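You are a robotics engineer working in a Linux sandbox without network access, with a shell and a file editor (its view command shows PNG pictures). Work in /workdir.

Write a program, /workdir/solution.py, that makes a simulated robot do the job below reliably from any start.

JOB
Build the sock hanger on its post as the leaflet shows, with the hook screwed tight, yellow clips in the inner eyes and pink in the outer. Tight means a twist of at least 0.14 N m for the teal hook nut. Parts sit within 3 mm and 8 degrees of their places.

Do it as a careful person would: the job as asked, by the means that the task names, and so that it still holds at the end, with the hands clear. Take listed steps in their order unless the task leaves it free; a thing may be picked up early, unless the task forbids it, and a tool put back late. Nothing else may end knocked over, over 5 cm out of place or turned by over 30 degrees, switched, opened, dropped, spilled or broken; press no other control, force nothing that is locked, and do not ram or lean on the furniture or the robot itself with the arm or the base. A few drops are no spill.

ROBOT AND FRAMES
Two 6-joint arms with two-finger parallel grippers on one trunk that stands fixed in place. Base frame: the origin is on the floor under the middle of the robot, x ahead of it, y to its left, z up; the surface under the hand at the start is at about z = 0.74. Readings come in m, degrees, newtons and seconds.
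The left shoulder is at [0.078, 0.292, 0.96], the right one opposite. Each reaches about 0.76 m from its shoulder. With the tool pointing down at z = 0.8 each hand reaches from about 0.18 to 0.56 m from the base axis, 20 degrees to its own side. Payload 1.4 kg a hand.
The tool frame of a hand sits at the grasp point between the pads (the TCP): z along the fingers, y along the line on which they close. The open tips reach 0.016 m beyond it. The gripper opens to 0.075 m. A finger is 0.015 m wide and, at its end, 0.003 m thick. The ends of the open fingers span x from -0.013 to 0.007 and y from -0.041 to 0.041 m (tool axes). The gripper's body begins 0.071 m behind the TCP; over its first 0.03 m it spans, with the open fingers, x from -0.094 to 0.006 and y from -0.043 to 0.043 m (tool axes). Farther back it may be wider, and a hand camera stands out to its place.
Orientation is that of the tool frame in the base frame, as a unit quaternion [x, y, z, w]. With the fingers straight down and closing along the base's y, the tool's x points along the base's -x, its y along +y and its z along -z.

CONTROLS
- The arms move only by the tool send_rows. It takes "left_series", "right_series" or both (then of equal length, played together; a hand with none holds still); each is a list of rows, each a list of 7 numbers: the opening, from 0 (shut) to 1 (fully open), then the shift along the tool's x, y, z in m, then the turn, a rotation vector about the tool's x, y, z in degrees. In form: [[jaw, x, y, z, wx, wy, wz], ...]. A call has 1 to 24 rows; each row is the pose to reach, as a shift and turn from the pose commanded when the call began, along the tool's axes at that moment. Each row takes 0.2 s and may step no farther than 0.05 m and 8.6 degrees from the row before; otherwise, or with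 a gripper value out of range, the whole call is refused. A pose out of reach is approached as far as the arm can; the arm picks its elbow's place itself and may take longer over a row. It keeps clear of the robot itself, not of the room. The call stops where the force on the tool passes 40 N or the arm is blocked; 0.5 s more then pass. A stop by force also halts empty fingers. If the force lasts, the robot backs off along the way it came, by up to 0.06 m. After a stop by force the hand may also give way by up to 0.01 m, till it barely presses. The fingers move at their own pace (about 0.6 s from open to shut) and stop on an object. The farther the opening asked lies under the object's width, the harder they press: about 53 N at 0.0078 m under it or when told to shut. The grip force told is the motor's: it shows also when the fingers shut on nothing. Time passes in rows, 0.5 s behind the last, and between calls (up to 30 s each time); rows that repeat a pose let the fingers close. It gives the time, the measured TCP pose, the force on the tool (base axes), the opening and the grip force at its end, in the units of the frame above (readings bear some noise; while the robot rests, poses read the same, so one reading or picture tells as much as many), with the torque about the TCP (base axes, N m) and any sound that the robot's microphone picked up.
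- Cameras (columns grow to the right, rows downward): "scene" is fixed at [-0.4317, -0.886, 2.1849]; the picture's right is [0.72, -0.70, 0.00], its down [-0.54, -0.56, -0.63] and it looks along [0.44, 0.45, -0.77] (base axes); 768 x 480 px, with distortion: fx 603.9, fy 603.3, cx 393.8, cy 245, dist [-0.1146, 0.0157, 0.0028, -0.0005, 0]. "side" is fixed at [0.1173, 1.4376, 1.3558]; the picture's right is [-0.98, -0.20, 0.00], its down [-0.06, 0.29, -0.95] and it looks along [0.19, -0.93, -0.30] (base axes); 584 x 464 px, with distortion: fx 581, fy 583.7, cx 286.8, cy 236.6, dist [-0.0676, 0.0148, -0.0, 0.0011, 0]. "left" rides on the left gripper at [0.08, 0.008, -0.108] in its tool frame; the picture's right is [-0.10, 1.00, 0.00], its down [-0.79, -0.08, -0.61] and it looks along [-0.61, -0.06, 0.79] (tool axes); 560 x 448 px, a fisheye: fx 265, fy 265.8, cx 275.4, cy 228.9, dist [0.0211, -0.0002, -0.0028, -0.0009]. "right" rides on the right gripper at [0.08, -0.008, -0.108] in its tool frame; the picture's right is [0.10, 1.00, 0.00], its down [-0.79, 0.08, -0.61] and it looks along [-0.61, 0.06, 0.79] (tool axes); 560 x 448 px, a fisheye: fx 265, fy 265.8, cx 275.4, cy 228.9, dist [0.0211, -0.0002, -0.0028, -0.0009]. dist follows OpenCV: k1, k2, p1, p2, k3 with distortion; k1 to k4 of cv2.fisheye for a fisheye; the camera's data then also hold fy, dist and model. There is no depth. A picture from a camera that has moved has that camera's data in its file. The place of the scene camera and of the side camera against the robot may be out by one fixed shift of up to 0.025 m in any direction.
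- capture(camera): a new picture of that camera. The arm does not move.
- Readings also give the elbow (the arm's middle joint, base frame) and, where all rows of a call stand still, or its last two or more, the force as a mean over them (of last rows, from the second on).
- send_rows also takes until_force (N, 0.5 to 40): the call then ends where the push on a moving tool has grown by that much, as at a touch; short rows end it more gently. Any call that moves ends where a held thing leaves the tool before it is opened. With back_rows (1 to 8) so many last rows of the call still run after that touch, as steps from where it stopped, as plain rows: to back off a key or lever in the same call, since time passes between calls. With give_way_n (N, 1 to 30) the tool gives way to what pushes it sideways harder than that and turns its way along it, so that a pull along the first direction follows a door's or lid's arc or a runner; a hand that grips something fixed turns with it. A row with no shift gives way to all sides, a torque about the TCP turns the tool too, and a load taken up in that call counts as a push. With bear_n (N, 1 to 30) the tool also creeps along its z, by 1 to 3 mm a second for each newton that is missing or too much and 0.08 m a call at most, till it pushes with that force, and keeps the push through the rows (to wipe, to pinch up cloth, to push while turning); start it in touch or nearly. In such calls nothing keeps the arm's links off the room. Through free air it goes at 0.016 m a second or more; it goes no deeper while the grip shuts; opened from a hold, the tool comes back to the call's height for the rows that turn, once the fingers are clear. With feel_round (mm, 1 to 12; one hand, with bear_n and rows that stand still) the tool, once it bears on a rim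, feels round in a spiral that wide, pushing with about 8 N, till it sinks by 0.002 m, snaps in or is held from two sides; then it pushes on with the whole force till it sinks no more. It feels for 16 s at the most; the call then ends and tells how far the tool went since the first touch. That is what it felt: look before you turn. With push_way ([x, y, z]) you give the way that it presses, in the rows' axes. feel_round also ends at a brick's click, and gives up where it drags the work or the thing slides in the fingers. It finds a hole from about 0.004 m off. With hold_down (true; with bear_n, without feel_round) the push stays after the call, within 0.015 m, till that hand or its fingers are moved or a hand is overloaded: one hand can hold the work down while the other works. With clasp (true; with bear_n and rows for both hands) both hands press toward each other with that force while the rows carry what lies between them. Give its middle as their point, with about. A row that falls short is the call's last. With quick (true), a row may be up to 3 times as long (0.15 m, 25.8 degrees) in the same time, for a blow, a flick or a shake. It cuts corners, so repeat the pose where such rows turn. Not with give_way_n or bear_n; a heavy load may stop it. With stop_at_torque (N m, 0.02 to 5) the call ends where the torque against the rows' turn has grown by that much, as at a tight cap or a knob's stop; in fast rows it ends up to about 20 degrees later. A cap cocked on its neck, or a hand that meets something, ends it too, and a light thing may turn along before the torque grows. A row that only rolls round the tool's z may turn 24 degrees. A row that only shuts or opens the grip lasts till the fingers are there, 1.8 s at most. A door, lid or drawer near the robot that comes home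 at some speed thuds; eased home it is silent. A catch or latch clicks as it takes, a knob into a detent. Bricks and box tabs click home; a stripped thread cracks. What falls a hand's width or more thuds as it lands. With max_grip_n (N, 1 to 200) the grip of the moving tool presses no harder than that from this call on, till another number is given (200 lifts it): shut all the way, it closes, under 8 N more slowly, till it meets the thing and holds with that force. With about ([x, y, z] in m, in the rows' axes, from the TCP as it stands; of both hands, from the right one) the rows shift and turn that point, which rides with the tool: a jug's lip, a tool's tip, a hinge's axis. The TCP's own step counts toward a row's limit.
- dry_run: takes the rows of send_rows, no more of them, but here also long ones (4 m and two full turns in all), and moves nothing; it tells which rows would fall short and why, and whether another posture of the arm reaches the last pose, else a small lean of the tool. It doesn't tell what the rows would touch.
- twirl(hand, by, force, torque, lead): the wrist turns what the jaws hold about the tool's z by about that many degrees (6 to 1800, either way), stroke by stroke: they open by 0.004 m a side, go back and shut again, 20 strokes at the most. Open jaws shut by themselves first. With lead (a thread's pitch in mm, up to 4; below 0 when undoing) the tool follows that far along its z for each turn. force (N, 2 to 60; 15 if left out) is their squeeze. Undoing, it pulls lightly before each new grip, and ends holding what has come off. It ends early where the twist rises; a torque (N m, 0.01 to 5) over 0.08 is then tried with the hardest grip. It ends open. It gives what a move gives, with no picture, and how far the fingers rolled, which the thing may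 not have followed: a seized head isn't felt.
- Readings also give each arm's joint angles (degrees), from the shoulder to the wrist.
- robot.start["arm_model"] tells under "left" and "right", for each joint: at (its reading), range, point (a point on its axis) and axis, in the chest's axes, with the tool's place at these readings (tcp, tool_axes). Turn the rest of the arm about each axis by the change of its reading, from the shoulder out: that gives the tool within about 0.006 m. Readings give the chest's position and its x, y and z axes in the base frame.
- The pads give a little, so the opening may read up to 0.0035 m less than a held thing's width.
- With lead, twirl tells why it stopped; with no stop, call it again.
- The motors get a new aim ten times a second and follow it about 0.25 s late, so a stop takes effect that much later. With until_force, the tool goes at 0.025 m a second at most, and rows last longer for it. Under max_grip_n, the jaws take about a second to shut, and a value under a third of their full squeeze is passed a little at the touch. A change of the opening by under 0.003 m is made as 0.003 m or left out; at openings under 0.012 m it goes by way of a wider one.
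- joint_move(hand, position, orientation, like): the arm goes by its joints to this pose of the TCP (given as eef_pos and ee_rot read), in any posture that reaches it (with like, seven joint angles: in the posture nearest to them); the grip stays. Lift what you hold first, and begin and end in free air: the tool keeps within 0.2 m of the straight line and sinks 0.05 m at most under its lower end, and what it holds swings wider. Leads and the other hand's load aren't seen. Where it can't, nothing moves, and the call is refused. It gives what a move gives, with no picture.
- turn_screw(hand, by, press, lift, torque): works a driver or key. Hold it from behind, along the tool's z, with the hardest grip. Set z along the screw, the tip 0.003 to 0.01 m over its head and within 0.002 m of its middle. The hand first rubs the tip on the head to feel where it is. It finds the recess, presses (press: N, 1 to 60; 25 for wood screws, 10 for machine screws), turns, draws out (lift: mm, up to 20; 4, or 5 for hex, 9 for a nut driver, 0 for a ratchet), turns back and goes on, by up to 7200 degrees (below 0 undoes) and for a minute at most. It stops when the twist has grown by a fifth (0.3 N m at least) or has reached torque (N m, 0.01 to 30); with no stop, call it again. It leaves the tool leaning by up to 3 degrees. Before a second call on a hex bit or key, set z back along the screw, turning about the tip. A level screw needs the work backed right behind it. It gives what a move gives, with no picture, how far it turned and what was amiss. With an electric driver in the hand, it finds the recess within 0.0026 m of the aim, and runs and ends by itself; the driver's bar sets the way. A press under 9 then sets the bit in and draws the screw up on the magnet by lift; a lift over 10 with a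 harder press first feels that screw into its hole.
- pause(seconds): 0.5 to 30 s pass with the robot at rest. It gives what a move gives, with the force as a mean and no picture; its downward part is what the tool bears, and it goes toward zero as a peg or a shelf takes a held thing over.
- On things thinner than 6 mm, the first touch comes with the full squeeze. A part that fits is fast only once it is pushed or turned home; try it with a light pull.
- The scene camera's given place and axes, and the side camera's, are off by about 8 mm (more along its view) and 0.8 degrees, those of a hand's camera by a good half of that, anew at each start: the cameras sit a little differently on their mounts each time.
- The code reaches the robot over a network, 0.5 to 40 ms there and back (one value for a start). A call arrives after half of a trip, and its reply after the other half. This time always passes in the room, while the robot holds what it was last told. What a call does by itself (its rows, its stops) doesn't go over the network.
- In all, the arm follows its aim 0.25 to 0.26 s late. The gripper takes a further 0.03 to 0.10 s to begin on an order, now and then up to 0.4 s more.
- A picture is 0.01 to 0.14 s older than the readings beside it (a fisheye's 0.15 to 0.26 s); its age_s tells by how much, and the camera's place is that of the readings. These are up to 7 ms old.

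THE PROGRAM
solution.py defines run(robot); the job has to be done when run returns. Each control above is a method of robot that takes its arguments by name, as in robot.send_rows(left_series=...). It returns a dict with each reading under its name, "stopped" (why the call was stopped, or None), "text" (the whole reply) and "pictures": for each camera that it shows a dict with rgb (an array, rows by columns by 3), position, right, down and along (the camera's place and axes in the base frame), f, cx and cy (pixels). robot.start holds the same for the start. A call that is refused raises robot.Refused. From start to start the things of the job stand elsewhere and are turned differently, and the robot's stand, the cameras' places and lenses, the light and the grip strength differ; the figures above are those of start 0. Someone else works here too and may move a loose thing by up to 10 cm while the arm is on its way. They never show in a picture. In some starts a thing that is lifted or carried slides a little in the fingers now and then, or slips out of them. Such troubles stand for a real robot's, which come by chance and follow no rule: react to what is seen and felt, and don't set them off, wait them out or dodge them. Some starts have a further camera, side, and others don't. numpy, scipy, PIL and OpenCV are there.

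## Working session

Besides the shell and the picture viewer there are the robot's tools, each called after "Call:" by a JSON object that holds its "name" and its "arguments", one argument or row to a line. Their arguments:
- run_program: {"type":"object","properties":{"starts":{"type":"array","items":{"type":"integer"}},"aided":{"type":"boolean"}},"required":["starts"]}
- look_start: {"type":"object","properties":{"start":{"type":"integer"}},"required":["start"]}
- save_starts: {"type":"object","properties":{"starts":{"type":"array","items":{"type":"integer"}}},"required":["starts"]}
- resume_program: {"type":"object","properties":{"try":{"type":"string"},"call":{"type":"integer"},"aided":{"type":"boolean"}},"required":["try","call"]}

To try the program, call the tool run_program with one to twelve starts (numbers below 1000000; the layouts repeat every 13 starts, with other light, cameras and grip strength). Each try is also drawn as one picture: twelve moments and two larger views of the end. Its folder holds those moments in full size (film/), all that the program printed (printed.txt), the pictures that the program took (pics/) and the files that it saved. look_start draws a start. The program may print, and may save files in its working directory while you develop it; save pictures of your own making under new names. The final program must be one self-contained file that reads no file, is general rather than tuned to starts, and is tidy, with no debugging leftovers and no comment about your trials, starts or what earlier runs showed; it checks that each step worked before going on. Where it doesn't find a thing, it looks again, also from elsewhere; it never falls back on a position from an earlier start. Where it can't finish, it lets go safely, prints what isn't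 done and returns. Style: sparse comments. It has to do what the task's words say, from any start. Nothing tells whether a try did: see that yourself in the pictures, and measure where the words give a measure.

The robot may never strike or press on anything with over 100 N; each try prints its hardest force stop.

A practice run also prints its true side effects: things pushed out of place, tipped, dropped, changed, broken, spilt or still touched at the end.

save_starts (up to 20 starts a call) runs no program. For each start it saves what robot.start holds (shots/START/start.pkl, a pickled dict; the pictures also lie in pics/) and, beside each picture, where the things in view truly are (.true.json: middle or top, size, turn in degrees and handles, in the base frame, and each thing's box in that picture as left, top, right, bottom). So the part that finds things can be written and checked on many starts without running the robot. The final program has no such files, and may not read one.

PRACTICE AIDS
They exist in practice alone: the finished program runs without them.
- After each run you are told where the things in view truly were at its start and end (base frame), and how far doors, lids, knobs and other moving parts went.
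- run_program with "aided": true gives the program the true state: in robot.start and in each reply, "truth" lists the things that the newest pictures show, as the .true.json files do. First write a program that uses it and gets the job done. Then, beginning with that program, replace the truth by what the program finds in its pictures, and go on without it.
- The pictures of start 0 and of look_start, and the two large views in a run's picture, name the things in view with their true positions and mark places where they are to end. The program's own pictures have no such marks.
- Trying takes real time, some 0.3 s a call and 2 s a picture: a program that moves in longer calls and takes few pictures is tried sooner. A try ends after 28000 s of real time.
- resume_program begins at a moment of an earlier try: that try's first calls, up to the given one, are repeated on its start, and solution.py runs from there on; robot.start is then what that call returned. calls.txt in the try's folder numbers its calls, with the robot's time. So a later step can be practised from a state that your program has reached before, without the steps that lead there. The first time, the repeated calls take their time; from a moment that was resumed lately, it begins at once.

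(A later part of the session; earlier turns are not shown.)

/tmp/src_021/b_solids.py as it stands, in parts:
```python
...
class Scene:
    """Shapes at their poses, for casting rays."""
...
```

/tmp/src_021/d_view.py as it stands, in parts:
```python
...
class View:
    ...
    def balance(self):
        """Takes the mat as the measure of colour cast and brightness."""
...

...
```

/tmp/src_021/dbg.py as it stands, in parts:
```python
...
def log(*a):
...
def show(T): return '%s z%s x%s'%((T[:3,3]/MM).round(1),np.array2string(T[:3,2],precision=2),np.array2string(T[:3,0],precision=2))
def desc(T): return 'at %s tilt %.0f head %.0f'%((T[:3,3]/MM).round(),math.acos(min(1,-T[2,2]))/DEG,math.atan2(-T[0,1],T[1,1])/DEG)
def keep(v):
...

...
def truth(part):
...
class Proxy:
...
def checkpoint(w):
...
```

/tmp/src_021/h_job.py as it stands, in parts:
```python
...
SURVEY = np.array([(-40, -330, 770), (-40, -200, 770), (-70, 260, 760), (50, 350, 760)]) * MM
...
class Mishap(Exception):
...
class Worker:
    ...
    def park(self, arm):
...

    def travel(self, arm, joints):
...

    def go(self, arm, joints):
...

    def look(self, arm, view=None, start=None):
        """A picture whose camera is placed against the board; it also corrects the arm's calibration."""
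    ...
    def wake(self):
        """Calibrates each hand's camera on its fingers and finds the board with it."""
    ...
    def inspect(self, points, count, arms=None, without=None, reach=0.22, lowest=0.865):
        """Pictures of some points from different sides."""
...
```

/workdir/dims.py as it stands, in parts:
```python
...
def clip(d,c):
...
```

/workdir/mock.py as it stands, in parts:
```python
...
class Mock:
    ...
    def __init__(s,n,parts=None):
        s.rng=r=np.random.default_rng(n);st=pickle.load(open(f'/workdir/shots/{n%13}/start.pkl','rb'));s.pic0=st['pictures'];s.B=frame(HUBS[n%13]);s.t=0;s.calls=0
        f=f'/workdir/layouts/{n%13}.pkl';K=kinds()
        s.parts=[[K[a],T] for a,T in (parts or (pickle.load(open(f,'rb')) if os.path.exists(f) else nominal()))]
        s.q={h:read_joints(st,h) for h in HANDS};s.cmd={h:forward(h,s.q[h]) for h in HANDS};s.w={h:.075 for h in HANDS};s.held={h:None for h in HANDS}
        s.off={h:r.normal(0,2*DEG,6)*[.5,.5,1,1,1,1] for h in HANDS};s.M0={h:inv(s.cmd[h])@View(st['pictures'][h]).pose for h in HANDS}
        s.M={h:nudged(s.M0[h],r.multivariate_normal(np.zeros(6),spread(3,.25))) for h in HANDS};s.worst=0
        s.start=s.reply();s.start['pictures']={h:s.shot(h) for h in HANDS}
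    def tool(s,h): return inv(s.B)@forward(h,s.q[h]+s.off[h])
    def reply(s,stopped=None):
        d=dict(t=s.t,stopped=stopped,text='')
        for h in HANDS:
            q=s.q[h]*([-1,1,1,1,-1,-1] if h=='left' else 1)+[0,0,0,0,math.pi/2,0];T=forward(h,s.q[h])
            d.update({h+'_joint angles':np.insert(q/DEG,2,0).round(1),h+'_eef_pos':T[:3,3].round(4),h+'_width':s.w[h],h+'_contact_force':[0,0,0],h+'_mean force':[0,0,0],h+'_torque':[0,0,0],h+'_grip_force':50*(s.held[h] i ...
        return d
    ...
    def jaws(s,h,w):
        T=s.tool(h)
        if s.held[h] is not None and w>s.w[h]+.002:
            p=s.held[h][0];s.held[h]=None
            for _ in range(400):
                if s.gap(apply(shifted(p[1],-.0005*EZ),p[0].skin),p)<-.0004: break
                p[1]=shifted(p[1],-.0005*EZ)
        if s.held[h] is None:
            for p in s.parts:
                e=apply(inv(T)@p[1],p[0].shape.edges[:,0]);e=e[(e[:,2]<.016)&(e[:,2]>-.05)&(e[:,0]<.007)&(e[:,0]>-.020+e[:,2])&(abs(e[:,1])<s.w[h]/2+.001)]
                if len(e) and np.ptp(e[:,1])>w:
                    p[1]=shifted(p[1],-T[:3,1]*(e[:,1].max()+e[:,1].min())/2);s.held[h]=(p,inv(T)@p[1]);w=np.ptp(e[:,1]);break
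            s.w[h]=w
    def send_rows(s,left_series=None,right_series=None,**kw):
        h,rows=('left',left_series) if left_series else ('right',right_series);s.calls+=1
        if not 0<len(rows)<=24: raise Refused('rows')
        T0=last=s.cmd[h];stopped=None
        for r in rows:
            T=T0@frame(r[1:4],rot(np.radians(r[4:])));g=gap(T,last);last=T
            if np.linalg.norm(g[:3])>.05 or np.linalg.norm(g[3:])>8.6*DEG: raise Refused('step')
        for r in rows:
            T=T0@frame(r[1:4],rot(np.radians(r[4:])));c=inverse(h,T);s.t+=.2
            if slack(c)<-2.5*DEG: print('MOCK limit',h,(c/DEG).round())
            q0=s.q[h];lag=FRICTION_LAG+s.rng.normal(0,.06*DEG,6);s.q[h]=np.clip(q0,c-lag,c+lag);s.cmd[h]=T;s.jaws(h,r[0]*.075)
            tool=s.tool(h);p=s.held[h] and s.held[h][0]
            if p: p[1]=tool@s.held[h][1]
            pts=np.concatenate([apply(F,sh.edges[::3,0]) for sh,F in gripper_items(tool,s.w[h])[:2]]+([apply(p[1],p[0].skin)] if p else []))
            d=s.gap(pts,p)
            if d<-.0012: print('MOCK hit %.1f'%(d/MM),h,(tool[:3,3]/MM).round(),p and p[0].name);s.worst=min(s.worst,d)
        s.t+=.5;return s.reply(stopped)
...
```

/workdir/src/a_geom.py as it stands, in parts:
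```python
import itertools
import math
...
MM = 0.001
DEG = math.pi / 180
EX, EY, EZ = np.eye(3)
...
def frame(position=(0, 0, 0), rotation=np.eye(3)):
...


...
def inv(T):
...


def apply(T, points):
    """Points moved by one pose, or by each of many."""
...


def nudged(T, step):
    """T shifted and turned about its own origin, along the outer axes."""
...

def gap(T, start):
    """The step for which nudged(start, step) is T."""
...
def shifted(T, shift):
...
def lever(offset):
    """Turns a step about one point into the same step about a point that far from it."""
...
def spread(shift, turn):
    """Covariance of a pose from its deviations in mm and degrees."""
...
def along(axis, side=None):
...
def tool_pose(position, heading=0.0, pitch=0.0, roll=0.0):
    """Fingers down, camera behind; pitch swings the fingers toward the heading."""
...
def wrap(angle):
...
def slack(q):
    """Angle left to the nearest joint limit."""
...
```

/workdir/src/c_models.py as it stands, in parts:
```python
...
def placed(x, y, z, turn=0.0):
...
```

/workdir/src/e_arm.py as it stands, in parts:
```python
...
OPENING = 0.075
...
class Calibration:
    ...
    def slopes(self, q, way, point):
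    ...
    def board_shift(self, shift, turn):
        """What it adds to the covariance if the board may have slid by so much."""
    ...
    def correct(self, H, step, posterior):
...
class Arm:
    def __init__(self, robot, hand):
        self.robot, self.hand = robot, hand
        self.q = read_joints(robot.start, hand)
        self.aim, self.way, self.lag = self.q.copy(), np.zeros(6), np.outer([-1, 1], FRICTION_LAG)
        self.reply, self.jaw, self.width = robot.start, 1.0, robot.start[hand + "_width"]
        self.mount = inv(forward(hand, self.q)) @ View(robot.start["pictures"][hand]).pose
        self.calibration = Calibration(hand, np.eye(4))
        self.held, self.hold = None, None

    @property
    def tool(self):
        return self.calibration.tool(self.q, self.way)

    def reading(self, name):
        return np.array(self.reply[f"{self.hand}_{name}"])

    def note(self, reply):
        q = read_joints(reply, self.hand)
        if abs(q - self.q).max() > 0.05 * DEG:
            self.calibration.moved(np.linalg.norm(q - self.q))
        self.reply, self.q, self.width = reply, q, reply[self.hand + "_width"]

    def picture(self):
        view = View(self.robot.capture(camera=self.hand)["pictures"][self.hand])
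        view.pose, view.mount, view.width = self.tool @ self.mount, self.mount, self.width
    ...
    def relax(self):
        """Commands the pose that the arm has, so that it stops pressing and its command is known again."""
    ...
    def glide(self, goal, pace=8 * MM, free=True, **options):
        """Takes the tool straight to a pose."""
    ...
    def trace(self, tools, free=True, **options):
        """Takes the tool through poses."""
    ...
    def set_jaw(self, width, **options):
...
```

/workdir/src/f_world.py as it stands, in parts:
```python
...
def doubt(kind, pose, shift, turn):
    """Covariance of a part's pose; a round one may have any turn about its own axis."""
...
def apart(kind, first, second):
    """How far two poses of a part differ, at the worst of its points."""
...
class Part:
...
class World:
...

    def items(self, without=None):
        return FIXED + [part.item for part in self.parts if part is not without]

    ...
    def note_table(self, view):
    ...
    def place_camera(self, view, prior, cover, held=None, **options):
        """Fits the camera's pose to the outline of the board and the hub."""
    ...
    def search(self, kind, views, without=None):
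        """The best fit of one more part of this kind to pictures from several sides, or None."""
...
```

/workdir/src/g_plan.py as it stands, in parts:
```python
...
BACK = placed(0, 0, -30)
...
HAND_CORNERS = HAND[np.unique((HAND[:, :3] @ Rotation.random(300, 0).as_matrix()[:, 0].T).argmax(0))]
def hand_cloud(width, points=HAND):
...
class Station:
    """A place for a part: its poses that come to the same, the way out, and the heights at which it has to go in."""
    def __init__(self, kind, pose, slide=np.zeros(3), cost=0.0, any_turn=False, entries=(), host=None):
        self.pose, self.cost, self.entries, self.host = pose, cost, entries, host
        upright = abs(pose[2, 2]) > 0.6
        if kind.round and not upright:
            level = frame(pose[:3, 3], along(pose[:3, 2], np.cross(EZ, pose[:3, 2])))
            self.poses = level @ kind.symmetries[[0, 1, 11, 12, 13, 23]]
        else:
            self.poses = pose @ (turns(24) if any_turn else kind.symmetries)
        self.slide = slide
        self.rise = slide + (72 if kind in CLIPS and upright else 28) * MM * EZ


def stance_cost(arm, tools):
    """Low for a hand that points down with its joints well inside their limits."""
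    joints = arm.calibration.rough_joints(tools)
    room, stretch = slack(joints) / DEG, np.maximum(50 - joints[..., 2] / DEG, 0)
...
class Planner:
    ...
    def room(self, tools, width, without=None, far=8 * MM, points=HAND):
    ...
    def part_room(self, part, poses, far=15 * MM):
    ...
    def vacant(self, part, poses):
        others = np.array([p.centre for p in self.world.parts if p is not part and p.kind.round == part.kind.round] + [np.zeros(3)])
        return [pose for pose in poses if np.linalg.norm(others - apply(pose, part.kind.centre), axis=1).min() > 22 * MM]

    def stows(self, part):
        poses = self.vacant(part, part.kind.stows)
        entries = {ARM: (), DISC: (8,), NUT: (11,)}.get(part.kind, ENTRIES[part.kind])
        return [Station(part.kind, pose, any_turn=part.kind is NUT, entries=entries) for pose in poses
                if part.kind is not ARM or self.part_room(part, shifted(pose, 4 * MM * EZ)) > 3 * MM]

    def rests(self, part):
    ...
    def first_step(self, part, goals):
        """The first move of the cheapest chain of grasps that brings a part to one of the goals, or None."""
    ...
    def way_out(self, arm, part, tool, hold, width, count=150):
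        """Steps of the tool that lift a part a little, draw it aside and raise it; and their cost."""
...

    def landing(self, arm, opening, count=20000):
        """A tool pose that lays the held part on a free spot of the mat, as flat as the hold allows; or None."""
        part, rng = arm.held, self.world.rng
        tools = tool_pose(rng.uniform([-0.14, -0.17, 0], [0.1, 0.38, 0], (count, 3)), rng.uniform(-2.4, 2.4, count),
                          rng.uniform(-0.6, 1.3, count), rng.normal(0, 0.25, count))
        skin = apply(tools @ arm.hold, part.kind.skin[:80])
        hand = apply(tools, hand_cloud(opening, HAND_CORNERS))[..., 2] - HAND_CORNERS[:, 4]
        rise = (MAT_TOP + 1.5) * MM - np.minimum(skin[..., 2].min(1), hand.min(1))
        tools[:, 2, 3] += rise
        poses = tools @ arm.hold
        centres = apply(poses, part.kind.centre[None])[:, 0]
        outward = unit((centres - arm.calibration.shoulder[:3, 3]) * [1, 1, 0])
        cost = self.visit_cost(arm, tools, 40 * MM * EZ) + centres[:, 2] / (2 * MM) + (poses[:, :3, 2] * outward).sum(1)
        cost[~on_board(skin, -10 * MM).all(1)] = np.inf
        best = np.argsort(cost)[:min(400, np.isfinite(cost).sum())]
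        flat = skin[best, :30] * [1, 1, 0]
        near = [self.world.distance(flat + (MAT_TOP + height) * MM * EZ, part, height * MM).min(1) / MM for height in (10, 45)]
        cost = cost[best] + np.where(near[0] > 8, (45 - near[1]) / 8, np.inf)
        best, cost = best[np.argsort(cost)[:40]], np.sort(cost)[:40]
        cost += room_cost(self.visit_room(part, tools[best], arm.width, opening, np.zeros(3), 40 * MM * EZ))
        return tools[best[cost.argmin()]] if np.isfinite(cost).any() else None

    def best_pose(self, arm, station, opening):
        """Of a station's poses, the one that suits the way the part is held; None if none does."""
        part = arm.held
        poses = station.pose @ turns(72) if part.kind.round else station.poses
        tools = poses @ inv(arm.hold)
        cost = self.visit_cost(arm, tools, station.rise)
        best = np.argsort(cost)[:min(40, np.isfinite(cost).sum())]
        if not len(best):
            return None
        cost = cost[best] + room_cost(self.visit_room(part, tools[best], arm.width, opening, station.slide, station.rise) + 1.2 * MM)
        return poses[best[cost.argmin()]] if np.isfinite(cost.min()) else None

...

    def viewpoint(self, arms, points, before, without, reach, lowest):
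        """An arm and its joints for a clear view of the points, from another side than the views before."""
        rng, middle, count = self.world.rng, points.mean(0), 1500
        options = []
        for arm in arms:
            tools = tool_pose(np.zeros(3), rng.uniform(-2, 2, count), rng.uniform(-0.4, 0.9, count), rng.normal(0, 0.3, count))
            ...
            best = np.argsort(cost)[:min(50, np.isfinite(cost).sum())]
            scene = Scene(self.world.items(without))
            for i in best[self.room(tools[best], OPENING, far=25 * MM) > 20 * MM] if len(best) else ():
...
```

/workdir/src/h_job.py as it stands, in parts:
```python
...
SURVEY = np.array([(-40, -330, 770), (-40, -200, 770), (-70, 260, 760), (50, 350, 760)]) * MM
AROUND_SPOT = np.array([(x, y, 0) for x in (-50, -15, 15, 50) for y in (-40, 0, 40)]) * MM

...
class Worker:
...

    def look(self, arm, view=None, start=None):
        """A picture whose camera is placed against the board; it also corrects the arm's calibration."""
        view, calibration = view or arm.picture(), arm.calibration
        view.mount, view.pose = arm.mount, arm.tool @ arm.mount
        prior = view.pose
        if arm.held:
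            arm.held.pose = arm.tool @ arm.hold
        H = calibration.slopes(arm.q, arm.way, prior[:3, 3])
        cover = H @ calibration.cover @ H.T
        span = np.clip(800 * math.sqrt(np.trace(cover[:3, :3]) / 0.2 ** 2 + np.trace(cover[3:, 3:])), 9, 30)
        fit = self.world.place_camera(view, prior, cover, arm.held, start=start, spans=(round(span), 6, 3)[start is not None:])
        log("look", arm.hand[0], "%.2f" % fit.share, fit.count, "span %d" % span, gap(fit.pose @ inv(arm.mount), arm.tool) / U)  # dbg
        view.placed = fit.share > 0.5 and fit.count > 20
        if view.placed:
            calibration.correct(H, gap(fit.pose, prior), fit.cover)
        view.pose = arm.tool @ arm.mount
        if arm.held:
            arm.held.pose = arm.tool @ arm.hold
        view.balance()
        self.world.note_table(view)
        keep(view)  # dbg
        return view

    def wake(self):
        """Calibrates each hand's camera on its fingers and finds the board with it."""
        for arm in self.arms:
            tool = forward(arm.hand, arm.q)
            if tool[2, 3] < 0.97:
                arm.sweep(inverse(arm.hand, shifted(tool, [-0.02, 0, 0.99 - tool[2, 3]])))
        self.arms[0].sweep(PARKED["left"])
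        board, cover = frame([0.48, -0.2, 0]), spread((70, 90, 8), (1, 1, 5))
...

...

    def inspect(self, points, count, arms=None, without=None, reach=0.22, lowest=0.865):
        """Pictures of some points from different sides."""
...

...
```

```bash
cd /workdir/src; cat > i_skills.py <<'E'
from h_job import *


# ---------------------------------------------------------------- taking and putting

def unspun(kind, pose, like):
    """The pose of a round part, turned about its own axis to be like another."""
    return frame(pose[:3, 3], along(pose[:3, 2], like[:3, 0])) if kind.round else pose


class Handler(Worker):
    """Takes parts and puts them down, watching each step."""

    def confirm(self, part, views, prior, cover, spans=(12, 6, 3), least=0.55):
        """Fits a part near a pose; None if the pictures show that it isn't there."""
        kind = part.kind
        fit = self.world.fit(kind, views, prior, cover, part, spans=spans)
        fit.pose = unspun(kind, fit.pose, prior)
        absence = self.world.absence(kind, views, fit.pose, part)
        log("confirm", kind.name, "%.2f" % fit.share, fit.count, "abs %.2f" % absence, gap(fit.pose, prior) / U)  # dbg
        return fit if absence < 0.15 and (fit.share > least or fit.total < 16) else None

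    def refit(self, part, views, shift=0.8, turn=0.8):
        fit = self.confirm(part, views, part.pose, part.cover + doubt(part.kind, part.pose, shift, turn))
        if fit is None:
            raise Mishap(f"the {part.kind.name} is not where it was")
        part.pose, part.cover = fit.pose, fit.cover

    def watch_hold(self, arm):
        """Looks at the board and at the part in the fingers."""
        part, view = arm.held, self.look(arm)
        if not arm.gripping:
            raise Mishap(f"the {part.kind.name} slipped out")
        to_board = lever(part.pose[:3, 3] - arm.tool[:3, 3]) @ np.kron(np.eye(2), arm.tool[:3, :3])
        fits = []
        for shift, turn, span in (((0.7, 0.3, 0.7), (1, 2, 1), 10), ((5, 0.6, 5), (4, 12, 4), 30)):
            cover = to_board @ spread(shift, turn) @ to_board.T + doubt(part.kind, part.pose, 0, 0)
            fits.append(self.confirm(part, [view], part.pose, cover, (span, 6, 3), 0.35))
            if fits[-1] and fits[-1].share > 0.8:
                break
        fit = max(fits, key=lambda fit: fit.share + 0.1 * (fit is fits[0]) if fit else -1)
        if fit is None:
            raise Mishap(f"the {part.kind.name} is askew in the fingers")
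        part.pose, arm.hold = fit.pose, inv(arm.tool) @ fit.pose
        truth(part)  # dbg
        return view

    def reach(self, arm, tool, **options):
        if not arm.glide(tool, **options):
            raise Mishap("the hand was held up")

    def take(self, part, step):
        arm, grasp = step.arm, inv(part.pose) @ step.tool
        self.park(self.arms[arm is self.arms[0]])
        arm.set_jaw(step.opening)
        self.travel(arm, arm.calibration.joints(step.tool @ BACK, arm.way))
        for back in (16, 0):
            self.refit(part, [self.look(arm)])
            self.reach(arm, part.pose @ grasp @ placed(0, 0, -back))
        miss = apply(inv(part.pose @ grasp), arm.tool[:3, 3])
        arm.opening = step.opening
        arm.set_jaw(0)
        log("grip", "%.1f of %.1f" % (arm.width / MM, step.width / MM), "miss", miss / MM)  # dbg
        if not max(3 * MM, step.width - 6 * MM) < arm.width < step.width + 4 * MM:
            raise Mishap(f"the {part.kind.name} was not caught")
        arm.held, arm.grip, arm.hold = part, arm.width, frame(miss * [-1, 0, -1]) @ step.hold
        start = arm.tool
        for move in step.way_out:
            self.reach(arm, nudged(start, move), free=move is step.way_out[-1])
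        self.watch_hold(arm)

    def line_up(self, arm, station, place, height):
        """Brings the held part to a height over its place, until it is seen to be there; False if it slid in the fingers."""
        part, hold = arm.held, arm.hold
        tip = -height * MM * EZ * (part.kind in CLIPS)
        for tries in (2, 1, 0):
            self.reach(arm, shifted(station.pose @ place, (height + 2.5) * MM * EZ) @ inv(arm.hold))
            view = self.watch_hold(arm)
            if station.host:
                self.refit(station.host, [view], 0.3, 0.2)
            if apart(part.kind, hold, arm.hold) > 6 * MM:
                return False
            miss = apply(part.pose - station.pose @ place, tip)
            log("line", miss / MM - (height + 2.5) * EZ, gap(part.pose, station.pose @ place)[3:] / DEG)  # dbg
            if np.linalg.norm(miss[:2]) < (2 if height > 50 else 0.9) * MM or not tries:
                return True
            self.reach(arm, shifted(station.pose @ place, (height + 12) * MM * EZ) @ inv(arm.hold))

    def put(self, arm, station):
        part = arm.held
        for _ in range(5):
            pose, hold = self.planner.best_pose(arm, station), arm.hold
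            if pose is None:
                break
            place = inv(station.pose) @ pose
            self.travel(arm, arm.calibration.joints(shifted(pose, station.rise) @ inv(hold), arm.way))
            self.watch_hold(arm)
            if apart(part.kind, hold, arm.hold) > 6 * MM:
                continue
            if all(self.line_up(arm, station, place, height) for height in station.entries):
                pose = station.pose @ place
                arm.glide(shifted(pose, -1.5 * MM * EZ) @ inv(arm.hold), pace=5 * MM, free=False)
                self.watch_hold(arm)
                log("seat", gap(part.pose, pose) / U, arm.reading("contact_force"))  # dbg
                if part.pose[2, 3] - pose[2, 3] < 2.5 * MM or not station.entries:
                    return self.let_go(arm, pose)
            self.reach(arm, shifted(arm.tool, (pose[2, 3] + station.rise[2] - part.pose[2, 3]) * EZ))
        raise Mishap(f"the {part.kind.name} did not go in")

    def set_down(self, arm):
        """Lays the held part on the mat, however it is held."""
        tool = self.planner.landing(arm)
        if tool is None:
            raise Mishap(f"there is no room to put the {arm.held.kind.name} down")
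        self.travel(arm, arm.calibration.joints(shifted(tool, 40 * MM * EZ), arm.way))
        self.look(arm)
        arm.glide(tool, pace=5 * MM, free=False)
        self.let_go(arm, arm.tool @ arm.hold)

    def let_go(self, arm, pose):
        part, arm.held = arm.held, None
        arm.set_jaw(arm.opening)
        part.pose, part.cover = pose, doubt(part.kind, pose, (0.8, 0.8, 2.5), 1.5)
        self.reach(arm, arm.tool @ BACK)
        self.refit(part, [self.look(arm)])
        truth(part)  # dbg

    def free_hands(self):
        """After a mishap: puts down what is still held, opens the fingers and draws back."""
        for arm in self.arms:
            if arm.held and arm.gripping:
                with contextlib.suppress(Mishap):
                    arm.glide(shifted(arm.tool, 20 * MM * EZ))
                    self.set_down(arm)
            arm.held = None
            if arm.jaw == 0:
                arm.set_jaw(arm.opening)
            if self.planner.room(arm.tool, arm.width, far=20 * MM) < 15 * MM:
                arm.glide(arm.tool @ BACK)
E
cat > j_build.py <<'E'
from i_skills import *


# ---------------------------------------------------------------- the job

TIGHT = 0.3
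STROKE = 90 * DEG
ON_STUD = spread((0.3, 0.3, 1.5), (0.5, 0.5, 8))


def heading(pose):
    return math.atan2(pose[1, 0], pose[0, 0])


def hook_grip(nut, turn, pitch, up=0.0):
    return tool_pose([0, 0, nut.pose[2, 3] + (RING_HEIGHT - 4) * MM + up], turn, pitch)


def roll(arm, nut, start, end, pitch, up=0.0, **options):
    shares = np.linspace(0, 1, 2 + int(abs(end - start) / (6 * DEG)))[1:]
    return arm.trace([hook_grip(nut, start + (end - start) * share, pitch, up * share) for share in shares], **options)


class Builder(Handler):
    def __init__(self, robot):
        super().__init__(robot)
        self.tight, self.twists = False, []

    def places(self, kind):
        if kind in CLIPS:
            return [Station(kind, EYES[kind], entries=ENTRIES[kind], host=host) for host in self.world.of(ARM) if self.seated(host)]
        return [Station(kind, pose, any_turn=kind is NUT, entries=ENTRIES[kind]) for pose in PLACES[kind]]

    def seated(self, part):
        kind = part.kind
        for pose in (station.pose @ twin for station in self.places(kind) for twin in kind.symmetries[:1 if kind.round else 2]):
            miss, axes = (part.pose - pose)[:3, 3] / MM, (part.pose * pose)[:3, :3].sum(0)
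            if (np.hypot(*miss[:2]) < 3 and -3 - THREAD * (kind is NUT) < miss[2] < 3
                    and axes[0 if kind is ARM else 2:].min() > math.cos(6 * DEG)):
                return True
        return False

    def unseated(self, kind):
        return [part for part in self.world.of(kind) if not self.seated(part)]

    def carry(self, part, step):
        """Does one step; after a mishap it frees the hands and looks for the part again."""
        log("STEP", part.kind.name, show(part.pose), step.arm.hand, desc(step.tool), "c%.1f" % step.cost, step.target and show(step.target.pose))  # dbg
        try:
            self.take(part, step)
            self.put(step.arm, step.target) if step.target else self.set_down(step.arm)
        except Mishap as mishap:
            print(f"Trying again: {mishap}.")
            log("MISHAP", mishap)  # dbg
            self.planner.spurned.append((step.arm, step.tool))
            self.free_hands()
            self.find_again(step.target and step.target.host, part)
        checkpoint(self)  # dbg

    def find_again(self, *parts):
        for part in filter(None, parts):
            views = self.inspect(part.centre + AROUND_SPOT / 2, 2)
            try:
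                self.refit(part, views, 2, 2)
            except Mishap:
                self.world.parts.remove(part)
                self.survey(part.centre)

    def advance(self, parts, goals):
        """Brings one of the parts a step nearer to one of its goals; False if no hand gets at any."""
        for plan in (lambda part: self.planner.first_step(part, goals(part)), self.planner.odd_step):
            steps = [(part, step) for part in parts for step in [plan(part)] if step]
            if steps:
                self.carry(*min(steps, key=lambda pair: pair[1].cost))
                return True
        return False

    def strays(self):
        return [part for kind in CLIPS for part in self.unseated(kind) if apart(kind, kind.stows, part.pose).min() > 6 * MM]

    def tidy(self):
        """Hangs stray clips in the racks while there is still room to turn them."""
        for _ in range(8 * len(self.strays())):
            if not self.advance(self.strays(), self.planner.stows):
                return

    def install(self, kind):
        def goals(part):
            places = self.places(kind)
            return [places[i] for i in self.planner.vacant(part, [station.pose for station in places])]

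        for _ in range(12 + 6 * kind.count):
            parts = self.unseated(kind)
            if not parts and not self.world.missing(kind):
                self.check([kind])
                if not self.unseated(kind) and not self.world.missing(kind):
                    return
            elif not self.advance([part for part in parts if goals(part)], goals):
                self.world.parts = [part for part in self.world.parts if part not in parts]
                self.survey()
        raise Mishap(f"not every {kind.name} could be put in its place")

    def check(self, kinds):
        """Looks the hanger over from two sides."""
        parts = [part for kind in kinds for part in self.world.of(kind)]
        views = self.inspect(np.array([part.centre for part in self.world.parts if self.seated(part)]), 2, lowest=0.9)
        for part in parts:
            try:
                self.refit(part, views, (1, 1, 2), 1.5)
                truth(part)  # dbg
            except Mishap:
                self.find_again(part)

    def watch_nut(self, arm, nut):
        nut.pose, nut.cover = placed(0, 0, nut.pose[2, 3] / MM, heading(nut.pose)), ON_STUD
        self.refit(nut, [self.look(arm)])
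        truth(nut)  # dbg

    def screw_stance(self, nut):
        """The hand, the middle heading and the pitch that leave the joints most room through a half turn."""
        def merit(stance):
            arm, middle, pitch = stance
            tools = hook_grip(nut, middle + np.linspace(-STROKE, STROKE, 9), pitch)
            return min(8 * DEG, *(slack(arm.calibration.joints(tool, arm.way)) for tool in tools)) - pitch / 10

        return max(((arm, math.atan2(*-arm.calibration.shoulder[1::-1, 3]) + lead * DEG, pitch * DEG)
                    for arm in self.arms for lead in (0, -10, 10) for pitch in range(20, 41, 5)), key=merit)

    def stroke(self, arm, nut, turn, end, pitch):
        """Turns the gripped hook toward a heading, in short steps once it goes hard; gives the heading reached."""
        hard, last = self.twists[-1:] > [np.median(self.twists or [0]) + 0.08], 0
        while turn > end + 2 * DEG and not self.tight:
            goal = max(end, turn - (8 if hard else 60) * DEG)
            if not roll(arm, nut, turn, goal, pitch, (goal - turn) * 0.6 * MM, free=False, stop_at_torque=1.0 if hard else 0.3):
                if not arm.gripping:
                    raise Mishap("the hook slipped out")
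                turn, hard = turn + wrap(heading(arm.tool) + math.pi - turn), True
                continue
            self.twists.append(arm.reading("torque")[2])
            grown = self.twists[-1] - np.percentile(self.twists, 25)
            turn, hard, self.tight, last = goal, grown > 0.08, grown > TIGHT and last > 0.8 * TIGHT, grown
            log("  twist", round(turn / DEG), arm.reading("torque") * 100, "%.2f" % grown, "%.1f" % ((arm.aim - arm.q)[5] / DEG))  # dbg
        return turn

    def screw(self, nut):
        """Turns the hook clockwise in half turns until the twist has grown enough."""
        arm, middle, pitch = self.screw_stance(nut)
        log("screw", arm.hand, middle / DEG, pitch / DEG)  # dbg

        def first_turn():
            return middle - STROKE + 12 * DEG + (heading(nut.pose) - middle + STROKE - 12 * DEG) % math.pi

        turn, arm.opening = first_turn(), 64 * MM
        self.park(self.arms[arm is self.arms[0]])
        arm.set_jaw(arm.opening)
        self.travel(arm, arm.calibration.joints(hook_grip(nut, turn, pitch, 50 * MM), arm.way))
        self.watch_nut(arm, nut)
        self.reach(arm, hook_grip(nut, turn, pitch))
        for _ in range(16):
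            self.watch_nut(arm, nut)
            turn += wrap(2 * (heading(nut.pose) - turn)) / 2
            self.reach(arm, hook_grip(nut, turn, pitch))
            arm.set_jaw(0)
            if not 3 * MM < arm.width < 10 * MM:
                raise Mishap("the hook was not caught")
            hold, arm.grip = inv(arm.tool) @ nut.pose, arm.width
            turn = self.stroke(arm, nut, turn, middle - STROKE, pitch)
            nut.pose = arm.tool @ hold
            arm.relax()
            arm.set_jaw(arm.opening)
            if self.tight:
                break
            roll(arm, nut, turn, first_turn(), pitch)
            turn = first_turn()
        self.watch_nut(arm, nut)
        self.reach(arm, hook_grip(nut, turn, pitch, 50 * MM))

    def tighten(self):
        for _ in range(4):
            self.install(NUT)
            nut, = self.world.of(NUT)
            try:
                self.tight or self.screw(nut)
            except Mishap as mishap:
                print(f"Trying again: {mishap}.")
                log("MISHAP", mishap)  # dbg
                self.free_hands()
                self.find_again(nut)
            checkpoint(self)  # dbg
            if self.tight and self.seated(nut) and nut.pose[2, 3] < (NUT_SEAT + 2.5) * MM:
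                return self.check([ARM])
            self.tight = False
        raise Mishap("the hook nut could not be screwed tight")

    def build(self):
        self.wake()
        self.survey()
        checkpoint(self)  # dbg
        self.assemble()

    def assemble(self):
        self.tidy()
        self.install(ARM)
        self.install(DISC)
        self.tighten()
        for _ in range(2):
            for kind in CLIPS:
                if self.unseated(kind) or self.world.missing(kind):
                    self.install(kind)
            self.check(KINDS)

    def undone(self):
        counts = {kind: len(self.unseated(kind)) + self.world.missing(kind) for kind in KINDS}
        return [f"{count} {kind.name}(s) not in place" for kind, count in counts.items() if count] + ["hook not tight"] * (not self.tight)


def run(robot):
    builder = Builder(robot)
    try:
        builder.build()
    except (Mishap, robot.Refused) as mishap:
        print(f"Stopped: {mishap}.")
        builder.free_hands()
    for arm in builder.arms:
        with contextlib.suppress(Mishap, robot.Refused):
            builder.park(arm)
    print("Not done: " + "; ".join(builder.undone()) + "." if builder.undone() else "The sock hanger is built.")
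E
python3 - <<'E'
def sub(f,a,b,n=1):
    s=open(f).read();assert a in s,(f,a);open(f,'w').write(s.replace(a,b) if n==0 else s.replace(a,b,n))
sub('a_geom.py','import itertools','import contextlib\nimport itertools')
sub('e_arm.py','''        self.held, self.hold = None, None
''','''        self.held, self.hold, self.grip, self.opening = None, None, 0.0, OPENING
''')
sub('e_arm.py','''    def reading(self''','''    @property
    def gripping(self):
        return self.width > max(self.grip - 5 * MM, 2.5 * MM)

    def reading(self''')
sub('f_world.py','''    def items(self, without=None):''','''    def of(self, kind):
        return [part for part in self.parts if part.kind is kind]

    def missing(self, kind):
        return kind.count - len(self.of(kind))

    def items(self, without=None):''')
sub('g_plan.py','''        self.pose, self.cost, self.entries, self.host = pose, cost, entries, host
        upright''','''        self.offset, self.cost, self.entries, self.host = pose, cost, entries, host
        pose = self.pose
        upright''')
sub('g_plan.py','''(72 if kind in CLIPS and upright else 28) * MM * EZ
''','''(72 if kind in CLIPS and upright else 28) * MM * EZ

    @property
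    def pose(self):
        return self.host.face_up @ self.offset if self.host else self.offset
''')
sub('f_world.py','''    @property
    def centre(self):''','''    @property
    def face_up(self):
        return max(self.pose @ self.kind.symmetries, key=lambda pose: pose[2, 2])

    @property
    def centre(self):''')
sub('g_plan.py','''        return [pose for pose in poses if np.linalg.norm(others - apply(pose, part.kind.centre), axis=1).min() > 22 * MM]

    def stows(self, part):
        poses = self.vacant(part, part.kind.stows)
        entries = {ARM: (), DISC: (8,), NUT: (11,)}.get(part.kind, ENTRIES[part.kind])
        return [Station(part.kind, pose, any_turn=part.kind is NUT, entries=entries) for pose in poses
                if part.kind is not ARM or self.part_room(part, shifted(pose, 4 * MM * EZ)) > 3 * MM]
''','''        return [i for i, pose in enumerate(poses) if np.linalg.norm(others - apply(pose, part.kind.centre), axis=1).min() > 22 * MM]

    def stows(self, part):
        """Free places in the racks, on the rails and on the pegs; those near a part that lies loose cost more."""
        kind = part.kind
        entries = {ARM: (), DISC: (8,), NUT: (11,)}.get(kind, ENTRIES[kind])
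        lying = np.array([p.centre for p in self.world.parts if p is not part and p.centre[2] < 0.775] + [np.zeros(3)])
        poses = kind.stows[self.vacant(part, kind.stows)]
        crowding = np.exp(-(np.linalg.norm(poses[:, None, :3, 3] - lying, axis=-1) / 0.09) ** 2).sum(1) * (kind in CLIPS)
        return [Station(kind, pose, cost=4 * cost, any_turn=kind is NUT, entries=entries) for pose, cost in zip(poses, crowding)
                if kind is not ARM or self.part_room(part, shifted(pose, 4 * MM * EZ)) > 3 * MM]
''')
sub('g_plan.py','''        others = np.array([p.centre for p in self.world.parts if p is not part and p.kind.round == part.kind.round] + [np.zeros(3)])''',
'''        rivals = CLIPS if part.kind in CLIPS else [part.kind]
        others = np.array([p.centre for p in self.world.parts if p is not part and p.kind in rivals] + [np.zeros(3)])''')
sub('g_plan.py','def landing(self, arm, opening, count=20000)','def landing(self, arm, count=20000)')
sub('g_plan.py','hand_cloud(opening, HAND_CORNERS))[..., 2] - HAND_CORNERS[:, 4]\n        rise','hand_cloud(arm.opening, HAND_CORNERS))[..., 2] - HAND_CORNERS[:, 4]\n        rise')
sub('g_plan.py','arm.width, opening, np.zeros(3)','arm.width, arm.opening, np.zeros(3)')
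sub('g_plan.py','def best_pose(self, arm, station, opening)','def best_pose(self, arm, station)')
sub('g_plan.py','arm.width, opening, station.slide','arm.width, arm.opening, station.slide')
s=open('h_job.py').read()
a=s.index('    def look(');b=s.index('    def wake(')
s=s[:a]+'''    def look(self, arm, view=None, start=None):
        """A picture whose camera is placed against the board; it also corrects the arm's calibration."""
        view, calibration = view or arm.picture(), arm.calibration
        view.mount, prior = arm.mount, arm.tool @ arm.mount
        H = calibration.slopes(arm.q, arm.way, prior[:3, 3])
        fits = []
        for slide in BOARD_SLIDES:
            view.pose = prior
            arm.carry_along()
            cover = H @ (calibration.cover + calibration.board_shift(*slide)) @ H.T
            span = np.clip(800 * math.sqrt(np.trace(cover[:3, :3]) / 0.2 ** 2 + np.trace(cover[3:, 3:])), 9, 30)
            fits.append(self.world.place_camera(view, prior, cover, arm.held, start=start, spans=(round(span), 6, 3)[start is not None:]))
            log("look", arm.hand[0], "%.2f" % fits[-1].share, fits[-1].count, "span %d" % span, gap(fits[-1].pose @ inv(arm.mount), arm.tool) / U)  # dbg
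            if fits[0].share > 0.65 or fits[0].total < 100:
                break
        slid = int(fits[-1].share > max(fits[0].share + 0.15, 0.65))
        fit = fits[slid]
        view.placed = fit.share > 0.5 and fit.count > 20
        if view.placed:
            for other in self.arms:
                other.calibration.cover += other.calibration.board_shift(*BOARD_SLIDES[slid])
            calibration.correct(H, gap(fit.pose, prior), fit.cover)
        view.pose = arm.tool @ arm.mount
        arm.carry_along()
        view.balance()
        self.world.note_table(view)
        keep(view)  # dbg
        return view

'''+s[b:]
a=s.index('    def inspect(')
s=s[:a]+'''    def inspect(self, points, count, lowest=0.865):
        """Pictures of some points from different sides."""
        views, arms = [], self.arms
        for _ in range(count + 3):
            arm, joints = self.planner.viewpoint(arms, points, views, lowest)
            with contextlib.suppress(Mishap):
                if arm and len(views) < count:
                    arms = [arm]
                    self.go(arm, joints)
                    arm.set_jaw(OPENING)
                    views.append(self.look(arm))
            if len(views) == count:
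                break
        return views

    def discover(self, views):
        for kind in KINDS:
            while views and self.world.missing(kind):
                fit = self.world.search(kind, views)
                if fit is None:
                    break
                self.world.parts.append(Part(kind, fit.pose, fit.cover))
                log("FOUND", kind.name, show(fit.pose), "%.2f" % fit.share, fit.count)  # dbg

    def survey(self, near=None):
        """Looks over the board, first round a given point, until every part is found."""
        rounds = [SURVEY] + [[spot] for spot in SEARCH]
        if near is not None:
            rounds.insert(0, [np.r_[near[:2], min(near[2], 0.8)]])
        views = []
        for spots in rounds:
            new = [view for spot in spots for view in self.inspect(spot + AROUND_SPOT, 2 if len(spots) > 1 else 3)]
            if not any(view.placed for view in new):
                self.wake()
            views += [view for view in new if view.placed]
            self.discover(views[-max(len(new), 6):])
            if not any(map(self.world.missing, KINDS)):
                return
'''
s=s.replace('''AROUND_SPOT =''','''SEARCH = np.array([(x, y, 760) for y in (370, 190, 0, -190, -370) for x in (-120, 90)]) * MM
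BOARD_SLIDES = ((0.1, 0.02), (6, 1.5))
AROUND_SPOT =''')
open('h_job.py','w').write(s)
sub('e_arm.py','''    def reading(self''','''    def carry_along(self):
        if self.held:
            self.held.pose = self.tool @ self.hold

    def reading(self''')
sub('e_arm.py','''reply[self.hand + "_width"]

    def picture''','''reply[self.hand + "_width"]
        self.carry_along()

    def picture''')
sub('g_plan.py','def viewpoint(self, arms, points, before, without, reach, lowest)','def viewpoint(self, arms, points, before, lowest, reach=0.22)')
sub('g_plan.py','scene = Scene(self.world.items(without))','scene = Scene(self.world.items())')
E
cat > ../build.py <<'E'
import glob,re
out=[]
for f in sorted(glob.glob('/workdir/src/[a-z]_*.py')):
    t=''.join(l for l in open(f) if not re.match(r'from \w+ import \*',l) and not l.rstrip().endswith('# dbg'))
    out.append(t.strip('\n'))
head='"""Builds the sock hanger: arms, disc and hook nut on the hub, then the clips in the eyes."""\n\n'
open('/workdir/final.py','w').write(head+'\n\n\n'.join(out)+'\n')
E
cat > ../dev.py <<'E'
import sys; sys.path.insert(0,'/workdir/src')
import j_build,traceback
from j_build import *
def run(robot):
    try: j_build.run(Proxy(robot))
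    except Exception: log(traceback.format_exc());raise
E
```

```text
(no output)
```

```bash
cd /workdir/src; python3 - <<'E'
s=open('j_build.py').read()
a=s.index('    def stroke(');b=s.index('    def screw(')
s=s[:a]+'''    def twist(self, back=1):
        """How far a recent torque reading lies over those of the freely running nut."""
        return self.twists[-back] - np.percentile(self.twists, 25) if len(self.twists) >= back else 0.0

    def stroke(self, arm, nut, turn, end, pitch):
        """Turns the gripped hook toward a heading, in short steps once it goes hard; gives the heading reached."""
        stops, stopped = 0, False
        while turn > end + 2 * DEG and not self.tight:
            hard = stopped or self.twist() > 0.08
            goal = max(end, turn - (8 if hard else 60) * DEG)
            stopped = not roll(arm, nut, turn, goal, pitch, -MM, free=False, stop_at_torque=1.0 if hard else 0.3)
            stops += stopped
            if stops > 6 or not arm.gripping:
                raise Mishap("the hook does not turn")
            if stopped:
                turn += wrap(heading(arm.tool) + math.pi - turn)
            else:
                self.twists.append(arm.reading("torque")[2])
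                turn, self.tight = goal, self.twist() > TIGHT and self.twist(2) > 0.7 * TIGHT
                log("  twist", round(turn / DEG), arm.reading("torque") * 100, "%.2f" % self.twist(), "%.1f" % ((arm.aim - arm.q)[5] / DEG))  # dbg
        return turn

'''+s[b:]
s=s.replace('pitch, up * share) for share in shares]','pitch, up) for share in shares]')
open('j_build.py','w').write(s)
m=open('../mock.py').read()
m=m.replace("s.worst=0\n","s.worst=0;s.turned=0;s.twist=0\n")
m=m.replace("h+'_torque':[0,0,0]","h+'_torque':[0,0,s.twist]")
m=m.replace("""p=s.held[h][0];s.held[h]=None
            for _ in range(400):""","""p=s.held[h][0];s.held[h]=None
            for T in ([placed(0,0,841.4-min(s.turned/360,4.5)*1.42,math.atan2(p[1][1,0],p[1][0,0]))] if p[0] is NUT else [frame(Q[:3,3],along(EZ,p[1][:3,0])) for Q in np.concatenate([p[0].stows,PLACES[p[0]]])] if p[0].round else []):
                if np.linalg.norm((T-p[1])[:3,3])<.005 and p[1][2,2]>.97: p[1]=T;s.w[h]=w;return
            for _ in range(400):""")
m=m.replace("""            if p: p[1]=tool@s.held[h][1]
""","""            if p:
                N=tool@s.held[h][1]
                if p[0] is NUT and s.w[h]<.01 and np.hypot(*N[:2,3])<.005 and N[2,3]<.844: s.turned-=gap(N,p[1])[5]/DEG;s.twist=.07+max(0,s.turned-1620)*.008
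                p[1]=N
""")
m=m.replace("if d<-.0012: print(","if d<-.0012 and not(p and (p[0] is NUT and np.hypot(*p[1][:2,3])<.005 or p[0] in CLIPS and p[1][2,2]>.97 and apart(p[0],p[0].stows,frame(np.r_[p[1][:2,3],.817])).min()<.003)): print(")
open('../mock.py','w').write(m)
E
cd ..; rm -f /tmp/mock/log.txt; timeout 570 python3 mock.py 0 /workdir/dev.py 2>&1 | tail -30; grep -v -E " (look|confirm|CHECK|line|FOUND)" /tmp/mock/log.txt | cut -c1-150 | sed 's/  */ /g' | tail -40
```

```text
  File "/workdir/src/j_build.py", line 205, in build
    self.assemble()
    ~~~~~~~~~~~~~^^
  File "/workdir/src/j_build.py", line 215, in assemble
    self.install(kind)
    ~~~~~~~~~~~~^^^^^^
  File "/workdir/src/j_build.py", line 98, in install
    elif not self.advance([part for part in parts if goals(part)], goals):
             ~~~~~~~~~~~~^^^^^^^^^^^^^^^^^^^^^^^^^^^^^^^^^^^^^^^^^^^^^^^^
  File "/workdir/src/j_build.py", line 74, in advance
    self.carry(*min(steps, key=lambda pair: pair[1].cost))
    ~~~~~~~~~~^^^^^^^^^^^^^^^^^^^^^^^^^^^^^^^^^^^^^^^^^^^^
  File "/workdir/src/j_build.py", line 50, in carry
    self.take(part, step)
    ~~~~~~~~~^^^^^^^^^^^^
  File "/workdir/src/i_skills.py", line 62, in take
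    arm.set_jaw(0)
    ~~~~~~~~~~~^^^
  File "/workdir/src/e_arm.py", line 180, in set_jaw
    self.send([self.aim], **options)
    ~~~~~~~~~^^^^^^^^^^^^^^^^^^^^^^^
  File "/workdir/src/e_arm.py", line 110, in send
    self.note(self.robot.send_rows(**{self.hand + "_series": rows.tolist()}, **options))
              ~~~~~~~~~~~~~~~~~~~~^^^^^^^^^^^^^^^^^^^^^^^^^^^^^^^^^^^^^^^^^^^^^^^^^^^^^
  File "/workdir/src/dbg.py", line 27, in f
    r=getattr(s.robot,name)(**kw);STATE['calls']+=1;s.t=r.get('t',s.t);STATE['truth']=r.get('truth',STATE['truth'])
  File "/workdir/mock.py", line 69, in send_rows
    if d<-.0012 and not(p and (p[0] is NUT and np.hypot(*p[1][:2,3])<.005 or p[0] in CLIPS and p[1][2,2]>.97 and apart(p[0],p[0].stows,frame(np.r_[p[1][:2,3],.817])).min()<.003)): print('MOCK hit %.1f'%(d/MM),h,(tool[:3,3]/MM).round(),p and p[0].name);s.worst=min(s.worst,d)
                                                                                                                 ^^^^^
NameError: name 'apart' is not defined
 157 c306 t416 twist -76 [0. 0. 7.] 0.00 0.4
 158 c314 t429 twist 44 [0. 0. 7.] 0.00 0.3
 158 c315 t432 twist -16 [0. 0. 7.] 0.00 0.4
 158 c316 t434 twist -76 [0. 0. 7.] 0.00 0.2
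 159 c324 t447 twist 44 [0. 0. 7.] 0.00 0.4
 159 c325 t450 twist -16 [0. 0. 7.] 0.00 0.3
 159 c326 t452 twist -76 [0. 0. 7.] 0.00 0.3
 160 c334 t465 twist 44 [0. 0. 7.] 0.00 0.3
 160 c335 t468 twist -16 [0. 0. 7.] 0.00 0.2
 160 c336 t471 twist -76 [ 0. 0. 20.1] 0.13 0.3
 161 c344 t482 twist 96 [ 0. 0. 26.4] 0.19 0.4
 161 c345 t483 twist 88 [ 0. 0. 32.8] 0.26 0.3
 161 c346 t484 twist 80 [ 0. 0. 39.2] 0.32 0.3
 185 c360 t504 STEP yellow clip [ -95. -205. 817.1] z[0. 0. 1.] x[ 0.01 1. -0. ] right at [ -96. -207. 834.] tilt 0 head -121 c8.7 [-53.3 53.
 188 c369 t518 Traceback (most recent call last):
 try: j_build.run(Proxy(robot))
 ~~~~~~~~~~~^^^^^^^^^^^^^^
 builder.build()
 ~~~~~~~~~~~~~^^
 self.assemble()
 ~~~~~~~~~~~~~^^
 self.install(kind)
 ~~~~~~~~~~~~^^^^^^
 elif not self.advance([part for part in parts if goals(part)], goals):
 ~~~~~~~~~~~~^^^^^^^^^^^^^^^^^^^^^^^^^^^^^^^^^^^^^^^^^^^^^^^^
 self.carry(*min(steps, key=lambda pair: pair[1].cost))
 ~~~~~~~~~~^^^^^^^^^^^^^^^^^^^^^^^^^^^^^^^^^^^^^^^^^^^^
 self.take(part, step)
 ~~~~~~~~~^^^^^^^^^^^^
 arm.set_jaw(0)
 ~~~~~~~~~~~^^^
 self.send([self.aim], **options)
 ~~~~~~~~~^^^^^^^^^^^^^^^^^^^^^^^
 self.note(self.robot.send_rows(**{self.hand + "_series": rows.tolist()}, **options))
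 ~~~~~~~~~~~~~~~~~~~~^^^^^^^^^^^^^^^^^^^^^^^^^^^^^^^^^^^^^^^^^^^^^^^^^^^^^
 r=getattr(s.robot,name)(**kw);STATE['calls']+=1;s.t=r.get('t',s.t);STATE['truth']=r.get('truth',STATE['truth'])
 if d<-.0012 and not(p and (p[0] is NUT and np.hypot(*p[1][:2,3])<.005 or p[0] in CLIPS and p[1][2,2]>.97 and apart(p[0],p[0].stows,frame(np.r_[p[1
 ^^^^^
NameError: name 'apart' is not defined
```

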